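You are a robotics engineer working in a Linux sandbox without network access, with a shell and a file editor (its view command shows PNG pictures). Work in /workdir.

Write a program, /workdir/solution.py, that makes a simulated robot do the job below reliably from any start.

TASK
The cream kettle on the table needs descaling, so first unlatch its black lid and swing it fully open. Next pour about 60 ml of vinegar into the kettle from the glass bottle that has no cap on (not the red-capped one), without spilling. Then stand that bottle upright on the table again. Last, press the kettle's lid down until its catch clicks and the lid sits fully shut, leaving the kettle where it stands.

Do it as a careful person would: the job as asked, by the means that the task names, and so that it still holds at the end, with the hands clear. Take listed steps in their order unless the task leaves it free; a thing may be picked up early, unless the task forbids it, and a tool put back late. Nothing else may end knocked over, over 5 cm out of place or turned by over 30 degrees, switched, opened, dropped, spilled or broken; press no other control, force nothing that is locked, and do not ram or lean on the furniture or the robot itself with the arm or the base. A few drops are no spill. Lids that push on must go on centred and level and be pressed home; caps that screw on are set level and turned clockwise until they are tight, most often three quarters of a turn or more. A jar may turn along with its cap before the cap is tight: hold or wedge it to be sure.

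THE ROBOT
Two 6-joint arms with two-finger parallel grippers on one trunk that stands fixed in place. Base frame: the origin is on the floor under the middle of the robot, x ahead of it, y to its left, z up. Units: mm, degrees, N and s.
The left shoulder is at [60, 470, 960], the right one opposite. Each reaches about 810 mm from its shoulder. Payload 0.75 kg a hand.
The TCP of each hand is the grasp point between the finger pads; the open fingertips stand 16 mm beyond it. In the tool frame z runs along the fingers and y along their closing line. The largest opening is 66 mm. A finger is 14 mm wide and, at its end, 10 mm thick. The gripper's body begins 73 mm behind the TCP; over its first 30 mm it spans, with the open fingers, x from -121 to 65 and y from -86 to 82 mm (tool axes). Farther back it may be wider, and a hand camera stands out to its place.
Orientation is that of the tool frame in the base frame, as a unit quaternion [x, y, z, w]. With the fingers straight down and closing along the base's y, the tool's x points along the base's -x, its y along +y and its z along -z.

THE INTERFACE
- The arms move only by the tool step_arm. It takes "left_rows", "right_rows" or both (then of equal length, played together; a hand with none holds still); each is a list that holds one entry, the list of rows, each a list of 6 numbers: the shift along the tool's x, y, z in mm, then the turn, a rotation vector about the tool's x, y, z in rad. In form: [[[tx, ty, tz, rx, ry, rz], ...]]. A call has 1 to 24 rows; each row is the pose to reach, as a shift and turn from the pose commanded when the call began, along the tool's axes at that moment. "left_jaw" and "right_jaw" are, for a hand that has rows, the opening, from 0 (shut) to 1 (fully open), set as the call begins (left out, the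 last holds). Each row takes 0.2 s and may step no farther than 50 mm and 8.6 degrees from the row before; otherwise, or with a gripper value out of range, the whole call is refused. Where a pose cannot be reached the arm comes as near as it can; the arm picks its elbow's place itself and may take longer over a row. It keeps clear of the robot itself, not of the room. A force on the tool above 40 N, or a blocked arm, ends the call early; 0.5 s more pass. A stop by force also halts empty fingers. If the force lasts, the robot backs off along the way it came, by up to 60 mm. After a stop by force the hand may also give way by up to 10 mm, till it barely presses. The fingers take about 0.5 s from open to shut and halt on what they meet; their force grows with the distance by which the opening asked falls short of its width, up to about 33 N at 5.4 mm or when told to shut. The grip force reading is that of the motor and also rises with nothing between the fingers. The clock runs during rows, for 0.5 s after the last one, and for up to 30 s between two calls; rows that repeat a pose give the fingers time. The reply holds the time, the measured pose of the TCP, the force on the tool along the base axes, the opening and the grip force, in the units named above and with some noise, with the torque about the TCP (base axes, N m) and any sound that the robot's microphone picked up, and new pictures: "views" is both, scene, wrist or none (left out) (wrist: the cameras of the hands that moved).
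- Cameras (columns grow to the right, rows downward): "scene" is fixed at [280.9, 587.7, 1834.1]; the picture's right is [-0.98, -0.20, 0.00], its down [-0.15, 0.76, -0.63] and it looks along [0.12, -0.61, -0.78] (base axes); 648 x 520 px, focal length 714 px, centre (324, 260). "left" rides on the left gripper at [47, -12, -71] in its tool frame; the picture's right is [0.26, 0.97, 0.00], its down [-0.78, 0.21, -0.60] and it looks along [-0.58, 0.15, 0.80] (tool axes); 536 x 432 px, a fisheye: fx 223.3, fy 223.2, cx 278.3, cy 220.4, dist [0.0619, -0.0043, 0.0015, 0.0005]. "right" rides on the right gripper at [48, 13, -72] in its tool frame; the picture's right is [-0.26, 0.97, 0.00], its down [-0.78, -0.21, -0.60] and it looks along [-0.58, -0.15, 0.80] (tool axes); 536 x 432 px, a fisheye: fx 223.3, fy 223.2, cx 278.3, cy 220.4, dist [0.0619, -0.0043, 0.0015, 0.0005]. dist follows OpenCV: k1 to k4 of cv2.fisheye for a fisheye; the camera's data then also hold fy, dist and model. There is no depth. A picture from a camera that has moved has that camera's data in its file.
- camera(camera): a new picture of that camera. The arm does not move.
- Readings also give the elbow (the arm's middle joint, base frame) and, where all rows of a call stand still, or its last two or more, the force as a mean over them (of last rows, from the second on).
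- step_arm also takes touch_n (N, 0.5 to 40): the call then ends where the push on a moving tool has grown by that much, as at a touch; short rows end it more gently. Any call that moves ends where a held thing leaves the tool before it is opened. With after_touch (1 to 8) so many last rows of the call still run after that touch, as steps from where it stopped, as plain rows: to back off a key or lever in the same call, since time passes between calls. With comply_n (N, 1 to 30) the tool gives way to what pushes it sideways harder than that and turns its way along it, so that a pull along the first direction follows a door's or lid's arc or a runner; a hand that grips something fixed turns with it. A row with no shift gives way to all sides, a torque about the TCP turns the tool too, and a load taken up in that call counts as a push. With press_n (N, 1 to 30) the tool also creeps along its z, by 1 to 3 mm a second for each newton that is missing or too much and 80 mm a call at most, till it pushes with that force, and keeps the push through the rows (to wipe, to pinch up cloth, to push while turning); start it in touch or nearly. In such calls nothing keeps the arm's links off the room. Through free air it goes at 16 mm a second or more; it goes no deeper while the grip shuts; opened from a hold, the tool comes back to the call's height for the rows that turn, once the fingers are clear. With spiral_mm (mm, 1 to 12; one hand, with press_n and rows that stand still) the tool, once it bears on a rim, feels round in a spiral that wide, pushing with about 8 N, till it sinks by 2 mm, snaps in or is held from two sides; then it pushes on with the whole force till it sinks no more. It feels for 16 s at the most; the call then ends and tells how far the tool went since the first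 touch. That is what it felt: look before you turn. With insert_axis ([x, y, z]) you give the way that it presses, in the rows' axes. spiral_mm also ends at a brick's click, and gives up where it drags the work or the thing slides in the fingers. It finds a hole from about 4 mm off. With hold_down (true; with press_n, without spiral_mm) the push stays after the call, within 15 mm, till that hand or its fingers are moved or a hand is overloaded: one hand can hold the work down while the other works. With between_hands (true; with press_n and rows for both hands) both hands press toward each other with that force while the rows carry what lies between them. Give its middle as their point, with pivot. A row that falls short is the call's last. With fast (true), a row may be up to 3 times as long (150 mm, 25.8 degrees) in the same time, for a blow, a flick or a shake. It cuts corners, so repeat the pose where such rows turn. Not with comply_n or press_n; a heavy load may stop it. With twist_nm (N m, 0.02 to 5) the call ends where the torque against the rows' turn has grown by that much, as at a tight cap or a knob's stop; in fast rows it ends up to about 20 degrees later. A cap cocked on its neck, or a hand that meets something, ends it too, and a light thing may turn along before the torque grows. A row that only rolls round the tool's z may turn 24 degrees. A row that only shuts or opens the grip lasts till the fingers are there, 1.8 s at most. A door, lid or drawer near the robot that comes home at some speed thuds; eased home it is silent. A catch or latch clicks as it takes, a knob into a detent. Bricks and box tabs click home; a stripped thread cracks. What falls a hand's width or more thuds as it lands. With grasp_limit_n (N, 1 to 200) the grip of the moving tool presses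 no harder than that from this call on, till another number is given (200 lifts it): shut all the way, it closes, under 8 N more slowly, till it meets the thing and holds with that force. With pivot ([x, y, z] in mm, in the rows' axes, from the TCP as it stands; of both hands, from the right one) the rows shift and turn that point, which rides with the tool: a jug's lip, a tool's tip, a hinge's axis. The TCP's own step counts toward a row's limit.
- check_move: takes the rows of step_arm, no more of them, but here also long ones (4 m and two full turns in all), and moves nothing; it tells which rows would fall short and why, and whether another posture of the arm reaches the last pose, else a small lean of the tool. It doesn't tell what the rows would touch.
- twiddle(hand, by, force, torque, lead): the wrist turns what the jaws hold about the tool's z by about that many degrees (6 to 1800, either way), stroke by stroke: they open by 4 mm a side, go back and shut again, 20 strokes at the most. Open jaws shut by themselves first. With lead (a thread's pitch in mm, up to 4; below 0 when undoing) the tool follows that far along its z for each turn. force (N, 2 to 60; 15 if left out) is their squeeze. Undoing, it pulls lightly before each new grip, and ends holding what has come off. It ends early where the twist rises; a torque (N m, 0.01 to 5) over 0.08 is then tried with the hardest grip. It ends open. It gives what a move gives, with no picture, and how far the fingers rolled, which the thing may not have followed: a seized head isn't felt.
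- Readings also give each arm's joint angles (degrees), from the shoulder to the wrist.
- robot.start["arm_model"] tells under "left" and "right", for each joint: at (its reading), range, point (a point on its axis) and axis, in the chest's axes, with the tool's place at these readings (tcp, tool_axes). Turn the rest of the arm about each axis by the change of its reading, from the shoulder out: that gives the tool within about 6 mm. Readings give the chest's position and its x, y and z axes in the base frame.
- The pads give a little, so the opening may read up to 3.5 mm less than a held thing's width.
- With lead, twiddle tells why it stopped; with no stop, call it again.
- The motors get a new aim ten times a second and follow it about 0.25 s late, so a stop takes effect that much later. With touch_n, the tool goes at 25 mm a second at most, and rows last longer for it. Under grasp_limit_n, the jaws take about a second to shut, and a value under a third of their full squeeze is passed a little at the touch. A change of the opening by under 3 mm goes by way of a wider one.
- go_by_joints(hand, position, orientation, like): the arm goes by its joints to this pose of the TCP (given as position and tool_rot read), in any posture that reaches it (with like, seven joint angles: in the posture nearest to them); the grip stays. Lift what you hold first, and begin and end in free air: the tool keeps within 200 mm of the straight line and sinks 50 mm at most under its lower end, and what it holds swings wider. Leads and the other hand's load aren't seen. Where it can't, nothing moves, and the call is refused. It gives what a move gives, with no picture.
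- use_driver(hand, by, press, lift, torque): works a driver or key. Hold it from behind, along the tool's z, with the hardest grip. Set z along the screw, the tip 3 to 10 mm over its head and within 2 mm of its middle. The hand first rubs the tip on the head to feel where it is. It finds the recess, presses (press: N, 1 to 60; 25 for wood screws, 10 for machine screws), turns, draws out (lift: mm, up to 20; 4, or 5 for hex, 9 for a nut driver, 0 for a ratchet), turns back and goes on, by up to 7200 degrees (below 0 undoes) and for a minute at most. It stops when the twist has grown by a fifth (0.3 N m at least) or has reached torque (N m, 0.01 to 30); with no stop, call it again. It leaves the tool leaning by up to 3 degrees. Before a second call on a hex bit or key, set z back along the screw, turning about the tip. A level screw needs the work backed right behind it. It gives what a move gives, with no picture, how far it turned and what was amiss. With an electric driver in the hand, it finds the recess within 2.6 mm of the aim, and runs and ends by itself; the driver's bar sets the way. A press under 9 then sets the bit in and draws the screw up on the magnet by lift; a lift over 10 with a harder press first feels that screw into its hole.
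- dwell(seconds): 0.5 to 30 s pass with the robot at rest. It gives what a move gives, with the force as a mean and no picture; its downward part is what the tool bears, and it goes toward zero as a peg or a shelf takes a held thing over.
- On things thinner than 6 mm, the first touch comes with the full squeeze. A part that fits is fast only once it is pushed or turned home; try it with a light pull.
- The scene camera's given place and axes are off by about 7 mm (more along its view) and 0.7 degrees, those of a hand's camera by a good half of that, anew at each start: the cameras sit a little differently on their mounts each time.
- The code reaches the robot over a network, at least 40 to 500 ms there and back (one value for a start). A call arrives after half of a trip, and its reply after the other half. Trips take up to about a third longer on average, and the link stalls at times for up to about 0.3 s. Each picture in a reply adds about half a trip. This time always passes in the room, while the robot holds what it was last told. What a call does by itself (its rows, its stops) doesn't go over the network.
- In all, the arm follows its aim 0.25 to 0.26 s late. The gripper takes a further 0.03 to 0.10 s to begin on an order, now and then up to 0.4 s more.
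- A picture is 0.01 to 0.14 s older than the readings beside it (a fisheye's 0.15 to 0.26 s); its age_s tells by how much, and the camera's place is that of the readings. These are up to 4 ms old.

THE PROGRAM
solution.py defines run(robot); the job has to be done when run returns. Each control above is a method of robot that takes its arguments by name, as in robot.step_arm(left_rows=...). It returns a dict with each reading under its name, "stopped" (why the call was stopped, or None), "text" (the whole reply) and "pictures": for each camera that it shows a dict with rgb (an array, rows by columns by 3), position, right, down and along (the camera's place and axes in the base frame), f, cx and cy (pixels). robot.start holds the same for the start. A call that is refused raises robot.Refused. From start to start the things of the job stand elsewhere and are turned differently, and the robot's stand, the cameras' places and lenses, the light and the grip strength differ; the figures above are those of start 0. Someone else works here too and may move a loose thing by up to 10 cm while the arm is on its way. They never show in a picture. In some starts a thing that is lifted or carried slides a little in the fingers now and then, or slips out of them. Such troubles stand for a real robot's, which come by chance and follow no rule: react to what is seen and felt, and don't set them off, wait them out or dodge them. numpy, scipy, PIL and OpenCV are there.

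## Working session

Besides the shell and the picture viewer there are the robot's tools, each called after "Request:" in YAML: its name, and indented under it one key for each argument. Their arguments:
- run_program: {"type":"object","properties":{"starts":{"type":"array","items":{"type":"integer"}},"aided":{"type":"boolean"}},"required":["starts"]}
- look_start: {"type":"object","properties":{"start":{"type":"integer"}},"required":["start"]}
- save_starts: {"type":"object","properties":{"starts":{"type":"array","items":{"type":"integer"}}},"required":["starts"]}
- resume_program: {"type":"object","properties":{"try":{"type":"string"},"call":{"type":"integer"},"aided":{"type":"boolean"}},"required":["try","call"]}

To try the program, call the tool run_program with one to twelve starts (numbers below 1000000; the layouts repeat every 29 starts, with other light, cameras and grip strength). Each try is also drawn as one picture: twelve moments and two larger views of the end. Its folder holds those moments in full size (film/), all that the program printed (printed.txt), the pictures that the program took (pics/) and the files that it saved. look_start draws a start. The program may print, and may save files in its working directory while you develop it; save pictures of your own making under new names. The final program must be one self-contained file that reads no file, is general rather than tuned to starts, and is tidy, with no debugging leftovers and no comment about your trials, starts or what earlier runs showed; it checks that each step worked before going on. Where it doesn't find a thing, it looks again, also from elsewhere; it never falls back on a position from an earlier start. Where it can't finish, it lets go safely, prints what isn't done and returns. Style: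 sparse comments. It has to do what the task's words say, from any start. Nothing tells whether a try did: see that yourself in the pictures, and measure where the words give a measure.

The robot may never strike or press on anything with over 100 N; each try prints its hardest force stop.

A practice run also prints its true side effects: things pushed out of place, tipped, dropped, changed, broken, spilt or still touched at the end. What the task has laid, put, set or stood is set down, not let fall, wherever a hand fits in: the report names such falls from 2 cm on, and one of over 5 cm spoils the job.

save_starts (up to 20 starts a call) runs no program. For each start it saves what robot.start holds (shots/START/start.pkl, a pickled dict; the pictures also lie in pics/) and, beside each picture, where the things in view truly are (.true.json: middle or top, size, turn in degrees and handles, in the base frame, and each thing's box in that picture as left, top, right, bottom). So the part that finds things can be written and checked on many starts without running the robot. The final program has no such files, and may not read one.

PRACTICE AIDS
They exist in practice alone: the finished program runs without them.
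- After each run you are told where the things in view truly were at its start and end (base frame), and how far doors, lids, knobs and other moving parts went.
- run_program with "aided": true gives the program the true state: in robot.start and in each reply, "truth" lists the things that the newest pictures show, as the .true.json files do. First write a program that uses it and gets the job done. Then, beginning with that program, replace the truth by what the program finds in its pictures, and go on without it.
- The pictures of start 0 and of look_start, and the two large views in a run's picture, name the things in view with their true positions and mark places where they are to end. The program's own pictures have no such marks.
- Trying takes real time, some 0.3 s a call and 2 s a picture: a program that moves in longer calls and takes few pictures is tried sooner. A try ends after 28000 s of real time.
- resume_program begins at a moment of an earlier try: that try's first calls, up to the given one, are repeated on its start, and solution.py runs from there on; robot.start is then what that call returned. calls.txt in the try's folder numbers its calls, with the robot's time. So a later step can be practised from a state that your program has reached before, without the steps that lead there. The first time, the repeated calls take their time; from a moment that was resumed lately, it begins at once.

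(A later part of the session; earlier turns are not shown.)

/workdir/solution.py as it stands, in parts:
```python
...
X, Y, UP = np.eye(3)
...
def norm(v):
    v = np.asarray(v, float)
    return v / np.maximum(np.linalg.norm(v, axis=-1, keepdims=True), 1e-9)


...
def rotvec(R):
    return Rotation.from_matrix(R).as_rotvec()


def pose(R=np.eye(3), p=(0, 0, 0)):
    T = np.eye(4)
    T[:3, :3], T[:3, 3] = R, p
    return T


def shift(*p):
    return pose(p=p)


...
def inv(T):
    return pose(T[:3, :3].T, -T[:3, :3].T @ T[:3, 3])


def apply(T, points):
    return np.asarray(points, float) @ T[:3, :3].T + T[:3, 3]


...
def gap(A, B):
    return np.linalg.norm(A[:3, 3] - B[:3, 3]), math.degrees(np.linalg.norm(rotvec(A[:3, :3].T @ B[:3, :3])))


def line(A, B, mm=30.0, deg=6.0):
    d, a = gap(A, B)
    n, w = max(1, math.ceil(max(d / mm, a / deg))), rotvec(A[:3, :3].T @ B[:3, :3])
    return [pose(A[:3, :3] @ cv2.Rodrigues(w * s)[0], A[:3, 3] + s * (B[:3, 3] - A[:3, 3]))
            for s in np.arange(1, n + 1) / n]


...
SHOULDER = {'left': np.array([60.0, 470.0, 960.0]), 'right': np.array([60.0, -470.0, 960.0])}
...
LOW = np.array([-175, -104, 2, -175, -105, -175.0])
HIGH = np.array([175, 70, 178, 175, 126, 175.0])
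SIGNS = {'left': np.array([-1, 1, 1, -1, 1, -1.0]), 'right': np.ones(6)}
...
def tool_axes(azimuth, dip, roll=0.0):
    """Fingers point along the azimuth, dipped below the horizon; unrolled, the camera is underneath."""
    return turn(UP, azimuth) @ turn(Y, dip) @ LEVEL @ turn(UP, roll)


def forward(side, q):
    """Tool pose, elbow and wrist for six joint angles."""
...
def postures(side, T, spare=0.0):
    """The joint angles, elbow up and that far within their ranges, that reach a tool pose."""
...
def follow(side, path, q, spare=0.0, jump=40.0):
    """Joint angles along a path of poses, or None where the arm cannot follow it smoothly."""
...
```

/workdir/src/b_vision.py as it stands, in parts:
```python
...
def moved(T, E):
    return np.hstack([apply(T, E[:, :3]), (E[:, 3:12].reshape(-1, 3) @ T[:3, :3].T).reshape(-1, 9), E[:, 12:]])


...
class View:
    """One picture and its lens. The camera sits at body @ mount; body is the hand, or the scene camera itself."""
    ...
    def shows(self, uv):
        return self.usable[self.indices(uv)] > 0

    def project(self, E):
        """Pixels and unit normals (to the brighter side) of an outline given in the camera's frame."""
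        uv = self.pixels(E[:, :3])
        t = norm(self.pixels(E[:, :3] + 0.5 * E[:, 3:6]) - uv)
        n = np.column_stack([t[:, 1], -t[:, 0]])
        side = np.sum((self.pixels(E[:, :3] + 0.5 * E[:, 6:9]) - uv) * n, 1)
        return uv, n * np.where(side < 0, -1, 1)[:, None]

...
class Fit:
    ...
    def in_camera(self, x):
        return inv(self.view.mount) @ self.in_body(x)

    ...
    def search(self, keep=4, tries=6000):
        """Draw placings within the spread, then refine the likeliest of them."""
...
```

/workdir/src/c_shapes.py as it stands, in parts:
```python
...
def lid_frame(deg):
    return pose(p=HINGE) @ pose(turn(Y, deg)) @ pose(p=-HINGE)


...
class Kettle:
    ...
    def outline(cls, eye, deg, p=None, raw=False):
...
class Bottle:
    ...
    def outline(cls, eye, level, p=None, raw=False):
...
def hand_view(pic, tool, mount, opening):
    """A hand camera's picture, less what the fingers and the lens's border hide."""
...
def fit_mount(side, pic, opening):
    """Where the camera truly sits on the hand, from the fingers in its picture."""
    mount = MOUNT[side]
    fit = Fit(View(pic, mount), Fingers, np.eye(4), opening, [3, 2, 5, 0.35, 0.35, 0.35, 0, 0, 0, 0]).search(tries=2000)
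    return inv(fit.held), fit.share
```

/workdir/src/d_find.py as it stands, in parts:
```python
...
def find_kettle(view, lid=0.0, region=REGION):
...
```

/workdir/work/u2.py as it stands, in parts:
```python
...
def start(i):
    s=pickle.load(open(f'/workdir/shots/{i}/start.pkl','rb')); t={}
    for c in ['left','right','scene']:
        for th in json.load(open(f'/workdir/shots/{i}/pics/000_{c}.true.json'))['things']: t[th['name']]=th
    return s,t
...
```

Request:
run_program:
  starts: [0,9]
  aided: true

```text
start 0: the program ran to its end; ended at 183 s after 110 calls; force stops 0; side effects: none; picture: runs/006_start0/film.png
truly, at the start (base frame, mm): kettle lid middle [502.0, 96.0, 1019.0], turned to -0.0 degrees (shut 0.0, open 82.0); vinegar bottle middle [555.0, -186.0, 911.0], turned -105.0 degrees; kettle middle [505.0, 68.0, 918.0], turned -82.0 degrees; work table top [830.0, 150.0, 820.0], turned -90.0 degrees; lid middle [550.0, -350.0, 828.0], turned -90.0 degrees
truly, at the end (base frame, mm): kettle lid middle [502.0, 96.0, 1019.0], turned to -0.0 degrees (shut 0.0, open 82.0); vinegar bottle middle [555.0, -186.0, 911.0], turned -105.0 degrees; kettle middle [505.0, 68.0, 918.0], turned -82.0 degrees; work table top [830.0, 150.0, 820.0], turned -90.0 degrees; lid middle [550.0, -350.0, 828.0], turned -90.0 degrees
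truly, parts that move: kettle lid turns from 0 (shut) to 82 (open) degrees: -0 at the start, -0 to -0 on the way, -0 at the end; kettle switch turns from 0 (shut) to 14 (open) degrees: -0 at the start, -0 to -0 on the way, -0 at the end
, 17.4] None
right 1 147.1 1.18 [ 43.8  13.8  43.8 -41.2  58.8  28.8] err [ 0.53  2.18 -0.11 -0.31  0.61  0.25] [6.7, 8.1, 1.9] None
right 1 148.2 1.2 [ 43.5  13.5  43.5 -41.5  58.5  28.5] err [ 0.4   1.98  0.02  0.28  0.62 -0.41] [5.4, 6.5, 0.9] None

right 24 153.9 6.18 [ 30. -35. 110.  60. -30. -30.] err [ 0.59  0.83 -0.43 -0.86  0.09  0.22] [8.3, 3.0, 8.7] None
right 4 155.6 1.9 [ 34. -31. 114.  64. -26. -26.] err [-0.04 -0.65 -0.42  0.35 -0.07 -0.83] [1.6, -0.1, 4.9] None
right 4 157.4 1.81 [ 30. -35. 110.  60. -30. -30.] err [ 0.4   0.86  0.56  0.11  0.28 -0.11] [1.1, 0.4, -5.8] None
right 4 159.2 2.19 [ 30. -35. 110.  60. -30. -30.] err [ 0.19  0.78  0.42 -0.29  0.42 -0.09] [0.6, 0.7, -4.7] None
right 4 160.9 1.87 [ 26. -39. 106.  56. -34. -34.] err [ 0.7   0.7   0.65 -0.27 -0.06  0.05] [-0.5, 0.0, -7.4] None
right 4 162.6 1.78 [ 30. -35. 110.  60. -30. -30.] err [ 0.5  -0.46 -0.39  0.44 -0.67 -0.82] [1.0, 0.4, 4.8] None
right 4 164.3 1.7 [ 30. -35. 110.  60. -30. -30.] err [ 0.65 -0.43 -0.12 -0.11 -0.57 -0.34] [0.1, -0.9, 6.9] None
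right 1 165.4 1.21 [ 30.3 -34.7 110.3  60.3 -29.7 -29.7] err [ 0.57 -0.22 -0.24 -0.57 -0.95 -0.1 ] [1.6, -1.4, 6.0] None
right 1 166.5 1.26 [ 30.6 -34.4 110.6  60.6 -29.4 -29.4] err [ 0.35 -0.34 -0.41 -0.06 -0.5  -0.34] [0.4, 1.5, 4.1] None
right 1 167.6 1.66 [ 30.9 -34.1 110.9  60.9 -29.1 -29.1] err [ 0.39 -0.37 -0.34 -0.11 -0.39 -0.17] [0.7, -1.1, 7.4] None
right 1 168.7 1.19 [ 30.6 -34.4 110.6  60.6 -29.4 -29.4] err [ 0.49  0.04  0.05 -0.08 -0.19  0.23] [0.8, 3.1, 1.9] None
right 1 169.9 1.29 [ 30.3 -34.7 110.3  60.3 -29.7 -29.7] err [ 0.86  0.35  0.35  0.09 -0.52 -0.27] [0.3, 0.7, -0.9] None
right 1 171.1 1.28 [ 30. -35. 110.  60. -30. -30.] err [ 0.93  0.63  0.61 -0.13 -0.49 -0.33] [0.6, 0.0, -6.1] None
right 1 172.3 1.25 [ 29.7 -35.3 109.7  59.7 -30.3 -30.3] err [ 0.72  0.74  0.53  0.03 -0.28 -0.4 ] [-0.7, 1.8, -8.4] None
right 1 173.4 1.19 [ 29.4 -35.6 109.4  59.4 -30.6 -30.6] err [ 0.58  0.79  0.54  0.12 -0.2  -0.22] [-1.4, 3.6, -7.9] None
right 1 174.5 1.2 [ 29.1 -35.9 109.1  59.1 -30.9 -30.9] err [ 0.61  0.67  0.6   0.38 -0.2  -0.51] [0.0, 2.9, -8.0] None
right 1 175.6 1.17 [ 28.8 -36.2 108.8  58.8 -31.2 -31.2] err [ 0.48  0.69  0.62  0.15  0.19 -0.19] [1.0, 1.5, -7.3] None
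right 1 176.7 1.62 [ 28.5 -36.5 108.5  58.5 -31.5 -31.5] err [ 0.65  0.56  0.51  0.63  0.21 -0.94] [-0.9, 0.8, -7.4] None

right 24 182.5 5.89 [  0. -19.  90.   0. 108.   0.] err [ 0.19 -0.81  0.67  0.24 -0.35 -0.08] [-8.9, 1.0, -13.0] None

start 9: the program ran to its end; ended at 170 s after 110 calls; force stops 0; side effects: none; picture: runs/006_start9/film.png
truly, at the start (base frame, mm): kettle lid middle [370.0, 109.0, 1019.0], turned to -0.0 degrees (shut 0.0, open 82.0); vinegar bottle middle [455.0, -178.0, 911.0], turned -55.0 degrees; kettle middle [375.0, 137.0, 918.0], turned 81.0 degrees; work table top [680.0, 100.0, 820.0], turned -90.0 degrees; lid middle [400.0, -400.0, 828.0], turned -90.0 degrees
truly, at the end (base frame, mm): kettle lid middle [370.0, 109.0, 1019.0], turned to -0.0 degrees (shut 0.0, open 82.0); vinegar bottle middle [455.0, -178.0, 911.0], turned -55.0 degrees; kettle middle [375.0, 137.0, 918.0], turned 81.0 degrees; work table top [680.0, 100.0, 820.0], turned -90.0 degrees; lid middle [400.0, -400.0, 828.0], turned -90.0 degrees
truly, parts that move: kettle lid turns from 0 (shut) to 82 (open) degrees: -0 at the start, -0 to -0 on the way, -0 at the end; kettle switch turns from 0 (shut) to 14 (open) degrees: -0 at the start, -0 to -0 on the way, -0 at the end; right table drawer slides from 0 (shut) to 320 (open) mm: 0 at the start, 0 to 0 on the way, 0 at the end
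.2] None
right 1 136.5 1.25 [ 43.8  13.8  43.8 -41.2  58.8  28.8] err [ 0.52  2.18  0.15 -0.11  0.52 -0.31] [-0.1, 2.5, -5.3] None
right 1 137.5 1.32 [ 43.5  13.5  43.5 -41.5  58.5  28.5] err [ 0.56  2.13  0.14 -0.04  0.76 -0.17] [1.4, 2.4, -5.0] None

right 24 143.1 7.17 [ 30. -35. 110.  60. -30. -30.] err [ 0.91  0.77 -0.33 -0.06 -0.2  -0.75] [8.0, 4.4, 7.1] None
right 4 144.7 2.02 [ 34. -31. 114.  64. -26. -26.] err [ 0.68 -0.29 -0.25 -0.24 -1.09 -0.42] [1.0, 0.0, 3.4] None
right 4 146.3 2.02 [ 30. -35. 110.  60. -30. -30.] err [ 1.08  0.47  0.5   1.16 -0.08 -1.51] [2.1, 1.5, -6.1] None
right 4 147.8 2.24 [ 30. -35. 110.  60. -30. -30.] err [ 0.74  0.41  0.41  0.28 -0.04 -0.84] [2.0, 4.0, -2.3] None
right 4 149.5 1.96 [ 26. -39. 106.  56. -34. -34.] err [ 1.07  0.45  0.45  0.84 -0.2  -0.9 ] [0.7, 2.7, -5.4] None
right 4 151.1 1.98 [ 30. -35. 110.  60. -30. -30.] err [ 0.12 -0.2  -0.64 -0.49 -0.47 -0.01] [0.0, 0.9, 4.5] None
right 4 152.7 1.83 [ 30. -35. 110.  60. -30. -30.] err [ 0.18 -0.26 -0.56  0.13 -0.26 -0.32] [-0.9, -0.9, 3.4] None
right 1 153.8 1.35 [ 30.3 -34.7 110.3  60.3 -29.7 -29.7] err [ 0.14 -0.35 -0.2  -0.44 -0.36  0.09] [0.2, -1.2, 1.6] None
right 1 154.8 1.26 [ 30.6 -34.4 110.6  60.6 -29.4 -29.4] err [ 0.63 -0.34 -0.48  0.12 -0.48 -0.79] [1.5, -2.9, 5.0] None
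right 1 155.8 1.74 [ 30.9 -34.1 110.9  60.9 -29.1 -29.1] err [ 0.41 -0.48 -0.14 -0.28 -0.67 -0.04] [0.6, -1.0, 4.7] None
right 1 156.8 1.27 [ 30.6 -34.4 110.6  60.6 -29.4 -29.4] err [ 0.66 -0.14  0.23  0.34 -0.36 -0.41] [0.2, 1.8, 0.0] None
right 1 158.0 1.43 [ 30.3 -34.7 110.3  60.3 -29.7 -29.7] err [ 0.66  0.12  0.51 -0.14 -0.2   0.02] [0.7, 2.6, -0.1] None
right 1 159.2 1.49 [ 30. -35. 110.  60. -30. -30.] err [ 0.74  0.36  0.71  0.03 -0.16 -0.33] [2.7, 2.4, -1.1] None
right 1 160.2 1.3 [ 29.7 -35.3 109.7  59.7 -30.3 -30.3] err [ 0.65  0.5   0.76 -0.12 -0.05 -0.17] [1.4, 3.0, -7.7] None
right 1 161.2 1.22 [ 29.4 -35.6 109.4  59.4 -30.6 -30.6] err [ 0.72  0.45  0.79  0.02 -0.07 -0.26] [1.1, 3.5, -4.9] None
right 1 162.2 1.23 [ 29.1 -35.9 109.1  59.1 -30.9 -30.9] err [ 0.31  0.51  0.84 -0.36  0.28  0.24] [0.2, 2.3, -5.6] None
right 1 163.2 1.32 [ 28.8 -36.2 108.8  58.8 -31.2 -31.2] err [ 0.28  0.42  0.78 -0.09  0.43  0.04] [0.8, 3.7, -5.8] None
right 1 164.2 1.66 [ 28.5 -36.5 108.5  58.5 -31.5 -31.5] err [ 0.5   0.53  0.62  0.1   0.   -0.59] [3.2, -0.9, -5.8] None

right 24 169.8 6.52 [  0. -19.  90.   0. 108.   0.] err [ 0.48 -0.78  0.54  0.11 -0.26  0.05] [-9.3, 0.1, -10.9] None
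```

```bash
cd /workdir; head -56 runs/006_start9/printed.txt | cut -c1-150; head -5 runs/006_start9/calls.txt | cut -c1-300
```

```text
left 24 5.6 6.64 [-20. -15.  90.  20.  70.  10.] err [-0.02 -0.4   0.34  0.01  0.73 -0.25] [-9.3, 3.8, -8.2] None
left 4 7.2 2.52 [-16. -11.  94.  24.  74.  14.] err [-0.59 -0.39 -0.43  0.1   0.02 -0.35] [0.2, 0.5, 4.1] None
left 4 8.8 1.96 [-20. -15.  90.  20.  70.  10.] err [-0.2   1.34  0.37  0.39  0.55 -0.13] [2.9, -0.3, -5.2] None
left 4 10.4 1.95 [-20. -15.  90.  20.  70.  10.] err [-0.25  1.32  0.18  0.3   0.54 -0.14] [4.2, -1.1, -3.4] None
left 4 12.1 1.99 [-24. -19.  86.  16.  66.   6.] err [-0.48  1.11  0.64  0.95  0.47 -0.56] [2.8, -1.1, -3.4] None
left 4 13.7 2.47 [-20. -15.  90.  20.  70.  10.] err [-0.4  -0.58 -0.11  0.09 -0.16 -0.4 ] [-0.8, 1.2, 1.5] None
left 4 15.3 1.83 [-20. -15.  90.  20.  70.  10.] err [-0.37 -0.42 -0.15  0.28  0.1  -0.39] [-2.2, 1.1, -0.3] None
left 1 16.3 1.26 [-19.7 -14.7  90.3  20.3  70.3  10.3] err [-0.33 -0.45 -0.38  0.04  0.01  0.1 ] [-0.9, 0.3, 3.6] None
left 1 17.4 1.36 [-19.4 -14.4  90.6  20.6  70.6  10.6] err [-0.37 -0.43 -0.29  0.29 -0.04 -0.23] [-0.4, -0.7, 3.9] None
left 1 18.4 1.67 [-19.1 -14.1  90.9  20.9  70.9  10.9] err [-0.25 -0.49 -0.25 -0.1  -0.29 -0.39] [0.0, -0.9, 4.6] None
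left 1 19.4 1.32 [-19.4 -14.4  90.6  20.6  70.6  10.6] err [-0.28 -0.05 -0.02  0.4   0.38 -0.13] [-6.1, 2.8, -6.3] None
left 1 20.4 1.25 [-19.7 -14.7  90.3  20.3  70.3  10.3] err [-0.25  0.3   0.19  0.57  0.72 -0.35] [-5.6, 1.8, -4.7] None
left 1 21.4 1.28 [-20. -15.  90.  20.  70.  10.] err [-0.29  0.56  0.19  0.38  0.7  -0.22] [-4.1, 0.9, -6.4] None
left 1 22.4 1.33 [-20.3 -15.3  89.7  19.7  69.7   9.7] err [-0.15  0.8   0.42  0.16  0.44 -0.1 ] [-0.7, 1.0, -6.7] None
left 1 23.6 1.46 [-20.6 -15.6  89.4  19.4  69.4   9.4] err [-0.17  1.12  0.46  0.2   0.33  0.01] [2.9, -0.3, -5.9] None
left 1 24.6 1.66 [-20.9 -15.9  89.1  19.1  69.1   9.1] err [-0.31  1.37  0.34  0.57  0.52 -0.39] [1.8, -0.2, -6.1] None
left 1 25.5 1.37 [-21.2 -16.2  88.8  18.8  68.8   8.8] err [-0.06  1.45  0.13 -0.    0.71  0.07] [2.5, -1.5, -3.8] None
left 1 26.5 1.24 [-21.5 -16.5  88.5  18.5  68.5   8.5] err [-0.15  1.01  0.44  0.3   0.39  0.11] [4.6, -1.4, -1.7] None

left 24 32.1 6.47 [-45.  15.  45. -40.  60.  30.] err [-0.32 -0.04  0.27  1.47  0.39 -0.44] [-12.4, 12.9, -13.6] None
left 4 33.8 2.74 [-41.  19.  49. -36.  64.  34.] err [-0.63 -0.09 -0.31  0.92 -0.04 -0.44] [-7.2, 4.5, -2.9] None
left 4 35.4 1.98 [-45.  15.  45. -40.  60.  30.] err [-0.29  2.5  -0.25  1.11  0.67 -0.05] [3.8, -1.6, -4.8] None
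left 4 37.0 1.93 [-45.  15.  45. -40.  60.  30.] err [-0.42  2.21 -0.02  1.17  0.27  0.01] [2.9, -1.2, -4.0] None
left 4 38.6 1.93 [-49.  11.  41. -44.  56.  26.] err [-0.19  2.38 -0.43  1.34  1.04 -0.2 ] [2.4, -1.6, -4.3] None
left 4 40.2 2.39 [-45.  15.  45. -40.  60.  30.] err [-0.49  0.24 -1.01  0.78  0.09 -0.64] [0.5, -1.0, 4.2] None
left 4 41.8 1.86 [-45.  15.  45. -40.  60.  30.] err [-0.44  0.23 -0.91  0.88  0.08 -0.63] [-1.4, -0.7, 2.9] None
left 1 42.8 1.29 [-44.7  15.3  45.3 -39.7  60.3  30.3] err [-0.39 -0.09 -0.14  0.63 -0.16 -0.1 ] [-3.8, 3.7, -1.1] None
left 1 43.8 1.29 [-44.4  15.6  45.6 -39.4  60.6  30.6] err [-0.46 -0.12 -0.24  0.87 -0.12 -0.33] [0.2, -1.6, 4.6] None
left 1 44.9 1.79 [-44.1  15.9  45.9 -39.1  60.9  30.9] err [-0.37 -0.16 -0.36  0.81  0.09 -0.38] [-1.1, -0.8, 3.8] None
left 1 45.8 1.23 [-44.4  15.6  45.6 -39.4  60.6  30.6] err [-0.2   0.33 -0.05  1.13  0.56 -0.37] [-10.2, 11.5, -14.1] None
left 1 47.0 1.41 [-44.7  15.3  45.3 -39.7  60.3  30.3] err [-0.09  0.59 -0.4   0.89  0.88 -0.23] [-9.5, 10.8, -12.0] None
left 1 48.0 1.26 [-45.  15.  45. -40.  60.  30.] err [-0.37  0.9  -0.48  1.36  0.5  -0.54] [5.9, -4.6, 8.1] None
left 1 49.0 1.4 [-45.3  14.7  44.7 -40.3  59.7  29.7] err [-0.16  1.14 -1.07  1.24  0.93 -0.66] [-12.5, 10.9, -14.2] None
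left 1 50.0 1.73 [-45.6  14.4  44.4 -40.6  59.4  29.4] err [-0.15  1.47 -1.01  1.15  1.07 -0.22] [0.4, 0.0, 0.1] None
left 1 51.0 1.22 [-45.9  14.1  44.1 -40.9  59.1  29.1] err [-0.39  1.68 -0.52  1.48  0.64 -0.36] [4.4, -2.6, 1.0] None
left 1 52.0 1.23 [-46.2  13.8  43.8 -41.2  58.8  28.8] err [-0.16  2.05 -1.41  1.17  1.07 -0.58] [-4.9, 5.1, -10.6] None
left 1 53.0 1.22 [-46.5  13.5  43.5 -41.5  58.5  28.5] err [-0.3   2.25 -1.08  1.38  1.2  -0.59] [-1.1, 1.0, -7.3] None

left 24 58.6 6.83 [-30. -35. 110.  60. -30. -30.] err [-0.44  0.92 -0.58  0.3   0.72  0.16] [6.2, -7.2, 7.2] None
left 4 60.2 2.4 [-26. -31. 114.  64. -26. -26.] err [-0.33 -0.5  -0.38  0.58 -0.09 -0.28] [0.2, -0.1, 3.2] None
left 4 61.8 1.98 [-30. -35. 110.  60. -30. -30.] err [-0.58  0.57  0.8   0.09  0.89  0.86] [2.4, -0.2, -4.3] None
left 4 63.4 1.87 [-30. -35. 110.  60. -30. -30.] err [-0.53  0.59  0.74 -0.23  0.65  1.08] [2.0, -0.5, -3.0] None
left 4 65.0 2.06 [-34. -39. 106.  56. -34. -34.] err [-0.58  0.57  0.68  0.23  0.72  1.27] [1.7, -0.7, -6.2] None
left 4 66.8 2.64 [-30. -35. 110.  60. -30. -30.] err [-0.71 -0.52 -0.33  0.56  0.26 -0.02] [-1.4, 0.9, 1.9] None
left 4 68.4 1.84 [-30. -35. 110.  60. -30. -30.] err [-0.64 -0.46 -0.22  0.56  0.29  0.21] [-2.6, 0.0, 0.8] None
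left 1 69.4 1.32 [-29.7 -34.7 110.3  60.3 -29.7 -29.7] err [-0.91 -0.62 -0.39  0.51  0.62  0.15] [-1.4, -0.7, 3.5] None
left 1 70.4 1.34 [-29.4 -34.4 110.6  60.6 -29.4 -29.4] err [-0.79 -0.51 -0.25 -0.2   0.36  0.73] [-0.2, 0.4, 5.2] None
left 1 71.4 1.76 [-29.1 -34.1 110.9  60.9 -29.1 -29.1] err [-0.88 -0.43 -0.18 -0.35  0.35  0.9 ] [0.3, 1.2, 4.2] None
left 1 72.4 1.23 [-29.4 -34.4 110.6  60.6 -29.4 -29.4] err [-0.53 -0.11  0.24  0.88  0.63 -0.11] [-1.0, 3.1, -4.7] None
left 1 73.3 1.2 [-29.7 -34.7 110.3  60.3 -29.7 -29.7] err [-0.8   0.21  0.58 -0.19  0.88  1.23] [-0.9, 1.4, -5.7] None
left 1 74.3 1.19 [-30. -35. 110.  60. -30. -30.] err [-0.58  0.52  0.64  0.07  0.76  1.05] [-0.1, 0.3, -4.5] None
left 1 75.3 1.24 [-30.3 -35.3 109.7  59.7 -30.3 -30.3] err [-0.68  0.83  0.45  0.17  0.92  0.66] [2.3, 0.8, -5.1] None
left 1 76.4 1.42 [-30.6 -35.6 109.4  59.4 -30.6 -30.6] err [-0.68  0.79  0.59 -0.38  0.9   1.52] [2.3, -0.8, -5.3] None
left 1 77.4 1.63 [-30.9 -35.9 109.1  59.1 -30.9 -30.9] err [-1.09  0.75  0.47 -0.06  1.16  1.16] [3.9, 0.3, -5.3] None
left 1 78.4 1.25 [-31.2 -36.2 108.8  58.8 -31.2 -31.2] err [-0.94  0.82  0.55 -0.39  1.04  1.61] [2.0, -0.3, -3.9] None
left 1 79.5 1.3 [-31.5 -36.5 108.5  58.5 -31.5 -31.5] err [-1.07  0.71  0.53 -0.15  0.95  1.26] [1.0, -2.6, -5.3] None
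1 5.6 s step_arm
2 7.2 s step_arm
3 8.8 s step_arm
4 10.4 s step_arm
5 12.1 s step_arm
```

```bash
cd /workdir && cat > src/e_arm.py <<'E'


# ---- Driving an arm ----

class Trouble(Exception):
    pass


class Arm:
    """Moves so that the readings, not the commands, follow a path: it allows for sag and joint friction."""

    def __init__(self, robot, side):
        self.robot, self.side, self.heard = robot, side, ''
        self.read(robot.start)
        self.aim, self.home = self.at.copy(), self.q.copy()
        self.trim, self.drag = np.zeros(6), np.zeros(6)
        pic = robot.start['pictures'][side]
        self.given = inv(self.at) @ View(pic).body
        self.mount = fit_mount(side, pic, self.opening)[0]

    def read(self, reply):
        side = self.side
        self.at = pose(Rotation.from_quat(reply[side + '_tool_rot']).as_matrix(), reply[side + '_position'])
        self.q = np.delete(reply[side + '_joint angles'], 2) * SIGNS[side]
        self.q = min(postures(side, self.at, -3) + [self.q + 0.5], key=lambda q: np.abs(q - self.q).sum())
        self.opening, self.force = reply[side + '_opening'], np.array(reply[side + '_wrist_force'])
        self.heard += reply['text']

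    def send(self, aims, opening=None, **options):
        """Command these poses. Returns False if the move was cut short."""
        rows, last = [], self.aim
        for T in aims:
            rows += line(last, T, 48, 8.3)
            last = T
        if opening is not None:
            options[self.side + '_jaw'] = min(opening / 66, 1.0)
        for i in range(0, len(rows), 24):
            steps = [inv(self.aim) @ T for T in rows[i:i + 24]]
            options[self.side + '_rows'] = [[[float(v) for v in (*D[:3, 3], *rotvec(D[:3, :3]))] for D in steps]]
            reply = self.robot.step_arm(**options)
            self.read(reply)
            self.aim = self.aim @ steps[-1]
            if reply['stopped'] or 'out of reach' in reply['text']:
                trace('STOPPED', reply['stopped'], reply['text'][:300])
                self.aim = self.at.copy()
                return False
        return True

    def run(self, qs, **options):
        """Follow a path of joint angles."""
        aims, last = [], self.q
        for q in qs:
            self.drag, last = np.clip(self.drag + (q - last) / 0.3, -1, 1), q
            out = np.linalg.norm((forward(self.side, q)[2] - SHOULDER[self.side])[:2])
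            friction, sag = np.array([0.05, 0.0021 * out, 0.35, 0.1, 0.25, 0.1]), Y[:2] * 0.004 * (out - 150)
            ahead = q + self.trim + friction * self.drag - np.r_[sag, 0, 0, 0, 0]
            aims.append(forward(self.side, np.clip(ahead, LOW + 0.5, HIGH - 0.5))[0])
        done = self.send(aims + aims[-1:], **options)
        if done:
            self.trim = np.clip(self.trim + 0.6 * np.clip(last - self.q, -1.5, 1.5), -4, 4)
        trace('run', self.side, len(qs), 'at', self.at[:3, 3].round(1), 'err', (self.at - forward(self.side, last)[0])[:3, 3].round(1), (self.q - last).round(2), 'trim', self.trim.round(1), 'F', self.force, 'open', self.opening)
        return done

    def glide(self, path, **options):
        qs = follow(self.side, path, self.q)
        if qs is None:
            raise Trouble('the %s arm cannot follow its path' % self.side)
        return self.run(qs, **options)

    def move(self, T, mm=22.0, deg=5.0, within=None, **options):
        done = self.glide(line(self.at, T, mm, deg), **options)
        for _ in range(5 if within else 0):
            if not done or gap(self.at, T)[0] < within:
                break
            done = self.glide([T])
        return done

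    def grip(self, opening, rows=5, **options):
        return self.send([self.aim] * rows, opening, **options)

    def look(self):
        pic = self.robot.camera(camera=self.side)['pictures'][self.side]
        return hand_view(pic, View(pic).body @ inv(self.given), self.mount, self.opening)
E
cat > work/dev.py <<'E'


import pickle, time
np.set_printoptions(suppress=True, linewidth=220)
LOG, SHOTS = [], []
def trace(*a):
    print('#%d' % len(LOG), *a, flush=True)
def truth(name):
    for _, _, r in LOG[::-1]:
        for t in r.get('truth') or []:
            if t['name'] == name:
                return t
    return {}
COL=[(0,0,255),(0,200,0),(255,0,255),(255,128,0)]
def show(fit, text=''):
    v=fit.view; E=moved(fit.in_camera(fit.x),fit.outline()); uv,n=v.project(E); ok=v.shows(uv)
    im=(255*(v.rgb[:,:,::-1]/255.)**.75).astype(np.uint8); lo=np.array([0,0]); uv,n,E=uv[ok],n[ok],E[ok]
    if len(uv):
        lo=np.maximum(uv.min(0)-15,0).astype(int); hi=np.minimum(uv.max(0)+15,im.shape[1::-1]).astype(int); im=im[lo[1]:hi[1],lo[0]:hi[0]]
    sc=400/max(im.shape[:2]); im=cv2.resize(im,None,fx=sc,fy=sc,interpolation=cv2.INTER_CUBIC)
    for p,m,k in zip((uv-lo+.5)*sc-.5,n,E[:,KIND]):
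        t=np.array([-m[1],m[0]])*2.2
        cv2.line(im,tuple(((p-t)*16).astype(int)),tuple(((p+t)*16).astype(int)),COL[int(k)],1,cv2.LINE_AA,4)
    im=cv2.copyMakeBorder(im,0,max(0,400-im.shape[0]),0,max(0,400-im.shape[1]),0)[:400,:400].copy()
    cv2.putText(im,'%d %s %.2f %.1f'%(len(LOG),text,fit.merit,fit.setting),(4,18),0,0.6,(0,0,255),2,cv2.LINE_AA)
    SHOTS.append(im)
    trace('FIT', text, fit.shape.__name__, 'merit %.2f share %.2f support %.0f' % (fit.merit, fit.share, fit.support), 'x', fit.x.round(1), 'setting %.1f' % fit.setting, 'lid', truth('kettle lid').get('now'), truth('kettle').get('centre'), truth('kettle').get('yaw'), truth('kettle').get('tilt'), truth('vinegar bottle').get('centre'), truth('vinegar bottle').get('tilt'))
class Spy:
    def __init__(self, robot):
        self.robot, self.start, self.Refused = robot, robot.start, robot.Refused
        LOG.append(('start', {}, robot.start))
    def __getattr__(self, name):
        def call(**kw):
            r = getattr(self.robot, name)(**kw)
            LOG.append((name, kw, r))
            if 'heard' in r['text']: trace('HEARD', [l for l in r['text'].split('\n') if 'heard' in l])
            return r
        return call
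_run = run
def run(robot):
    try:
        _run(Spy(robot))
    finally:
        pickle.dump(LOG, open('log.pkl', 'wb'))
        for k in range(0, len(SHOTS), 20):
            ims = SHOTS[k:k + 20]; ims += [ims[0] * 0] * (-len(ims) % 5)
            cv2.imwrite('fits%d.jpg' % (k // 20), np.vstack([np.hstack(ims[i:i + 5]) for i in range(0, len(ims), 5)]))
E
cat > work/e5.py <<'E'

def joint_line(a, b, deg=4.0):
    n = max(1, math.ceil(np.abs(b - a).max() / deg))
    return [a + (b - a) * s for s in np.arange(1, n + 1) / n]

def run(robot):
    k = find_kettle(View(robot.start['pictures']['scene'])); show(k)
    A = Arm(robot, 'left')
    S = dict(K=k.place, lid=0.0)
    def look(spread, tag=''):
        v = A.look()
        f = Fit(v, Kettle, S['K'], S['lid'], spread).search(); show(f, tag)
        S.update(K=v.body @ f.held, lid=f.setting)
        trace('knob in tool', apply(f.held @ lid_frame(f.setting), KNOB).round(1))
        return f
    NEAR = [4, 4, 4, 1.5, 1.5, 1.5, 0, 0, 0, 0]
    G = pose(tool_axes(180, 75), KNOB) @ shift(-3, 0, -9)
    q = postures('left', S['K'] @ G @ shift(0, 0, -80))[0]
    A.run(joint_line(A.q, q))
    look(HAND_ERROR + [12, 12, 2, 0])
    for end in (45, 58, 70, 82):
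        S['lid'] = 0.0
        A.move(S['K'] @ G @ shift(0, 0, -35), within=2, opening=50); look(NEAR)
        A.move(S['K'] @ G @ shift(0, 0, -22), within=1.5); look(NEAR)
        A.move(S['K'] @ G, mm=8, within=1.5); look(NEAR)
        A.move(S['K'] @ G, within=1.5)
        A.grip(0); f = look(NEAR, 'shut')
        now = 0
        for i, a in enumerate(np.linspace(0, end, round(end / 6) + 1)[1:]):
            A.glide([S['K'] @ lid_frame(b) @ G for b in np.linspace(now, a, 4)[1:]])
            S['lid'] += a - now; now = a
            if i % 2 or a == end:
                look(NEAR[:9] + [3], 'arc%d' % a)
        A.grip(50, 10)
        A.move(A.at @ shift(0, 0, -35), mm=8)
        robot.dwell(seconds=3)
        robot.camera(camera='scene')
        trace('lid now', truth('kettle lid'))
        if truth('kettle lid')['now'] > 20:
            look(NEAR[:9] + [8], 'open')
            robot.dwell(seconds=20); robot.camera(camera='scene'); trace('lid later', truth('kettle lid'))
            break
        A.glide([S['K'] @ lid_frame(b) @ G @ shift(0, 0, -40) for b in np.linspace(end, 0, 20)])
        S['lid'] = 0.0
        look(HAND_ERROR + [0, 0, 0, 0])
E
cat src/[a-e]_*.py work/e5.py work/dev.py > solution.py
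```

```text
(no output)
```

Request:
run_program:
  starts: [9]
  aided: true

```text
start 9: the program crashed; ended at 149 s after 75 calls; force stops 0; side effects: none; picture: runs/007_start9/film.png
truly, at the start (base frame, mm): kettle lid middle [370.0, 109.0, 1019.0], turned to -0.0 degrees (shut 0.0, open 82.0); vinegar bottle middle [455.0, -178.0, 911.0], turned -55.0 degrees; kettle middle [375.0, 137.0, 918.0], turned 81.0 degrees; work table top [680.0, 100.0, 820.0], turned -90.0 degrees; lid middle [400.0, -400.0, 828.0], turned -90.0 degrees
truly, at the end (base frame, mm): kettle lid middle [370.0, 109.0, 1019.0], turned to -0.0 degrees (shut 0.0, open 82.0); vinegar bottle middle [455.0, -178.0, 911.0], turned -55.0 degrees; kettle middle [375.0, 137.0, 918.0], turned 81.0 degrees; work table top [680.0, 100.0, 820.0], turned -90.0 degrees; kettle switch middle [474.0, 146.0, 842.0], turned to 0.0 degrees (shut 0.0, open 14.0); lid middle [400.0, -400.0, 828.0], turned -90.0 degrees; steel strainer middle [687.0, 105.0, 851.0], turned -173.0 degrees; small bowl middle [736.0, 105.0, 845.0], turned 92.0 degrees; chopping board middle [728.0, 35.0, 822.0], turned 92.0 degrees; small bowl middle [726.0, -26.0, 845.0], turned 92.0 degrees
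truly, parts that move: kettle lid turns from 0 (shut) to 82 (open) degrees: -0 at the start, -0 to 58 on the way, -0 at the end; kettle switch turns from 0 (shut) to 14 (open) degrees: -0 at the start, -0 to -0 on the way, 0 at the end
d -0.0 [375.0, 137.0, 918.0] 81.0 0 [455.0, -178.0, 911.0] 0
#68 knob in tool [-9.4 -5.7 56.5]
#69 run left 1 at [ 365.    91.1 1087.4] err [-0.5  1.2 -3.4] [ 0.12  0.2   0.28 -0.17  0.29 -0.16] trim [ 0.1  0.1 -0.2 -0.7 -0.   0.2] F [ 6.3 -3.8  7.2] open 49.6
#70 run left 1 at [ 365.1   90.3 1087.9] err [-0.4  0.4 -2.9] [ 0.08  0.23  0.17 -0.21  0.19  0.29] trim [ 0.  -0.  -0.3 -0.5 -0.1  0.1] F [-1.6  2.7 -3.2] open 49.6
#71 run left 1 at [ 366.5   89.5 1089.7] err [ 1.  -0.4 -1.1] [ 0.1   0.18 -0.03 -0.13 -0.14  0.24] trim [-0.  -0.1 -0.3 -0.5 -0.  -0.1] F [ 3.9 -3.1 -2.6] open 49.6
#72 FIT  Kettle merit 0.56 share 0.63 support 48 x [-1.2  0.3  0.5 -0.2  0.4  0.1 -0.   0.   0.   0. ] setting 0.0 lid -0.0 [375.0, 137.0, 918.0] 81.0 0 [455.0, -178.0, 911.0] 0
#72 knob in tool [ 5.6 -1.8 42.2]
#73 run left 1 at [ 364.8   86.6 1078.4] err [-0.3 -0.6 -0.2] [-0.15 -0.2   0.34  0.17 -0.47 -0.05] trim [ 0.1 -0.  -0.5 -0.6  0.2 -0. ] F [ 15.8 -14.8   9.1] open 49.6
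#74 FIT  Kettle merit 0.51 share 0.59 support 41 x [-0.1  0.3  0.2  0.1 -0.2 -0.1 -0.   0.  -0.   0. ] setting 0.0 lid -0.0 [375.0, 137.0, 918.0] 81.0 0 [455.0, -178.0, 911.0] 0
#74 knob in tool [ 5.6 -0.8 30.1]
#75 run left 3 at [ 364.9   77.6 1054.2] err [ 0.4 -3.  -3.6] [-0.19 -0.08  0.93 -0.1  -1.63 -0.  ] trim [ 0.2  0.  -1.  -0.5  1.1 -0. ] F [ 1.9 -0.7  5.6] open 49.6
Traceback (most recent call last):
  File "solution.py", line 762, in run
    _run(Spy(robot))
    ~~~~^^^^^^^^^^^^
  File "solution.py", line 700, in run
    A.move(S['K'] @ G, mm=8, within=1.5); look(NEAR)
    ~~~~~~^^^^^^^^^^^^^^^^^^^^^^^^^^^^^^
  File "solution.py", line 667, in move
    done = self.glide([T])
  File "solution.py", line 660, in glide
    return self.run(qs, **options)
           ~~~~~~~~^^^^^^^^^^^^^^^
  File "solution.py", line 650, in run
    done = self.send(aims + aims[-1:], **options)
  File "solution.py", line 632, in send
    reply = self.robot.step_arm(**options)
  File "solution.py", line 754, in call
    r = getattr(self.robot, name)(**kw)
Refused: row 1 steps farther than a row can; nothing moved
```

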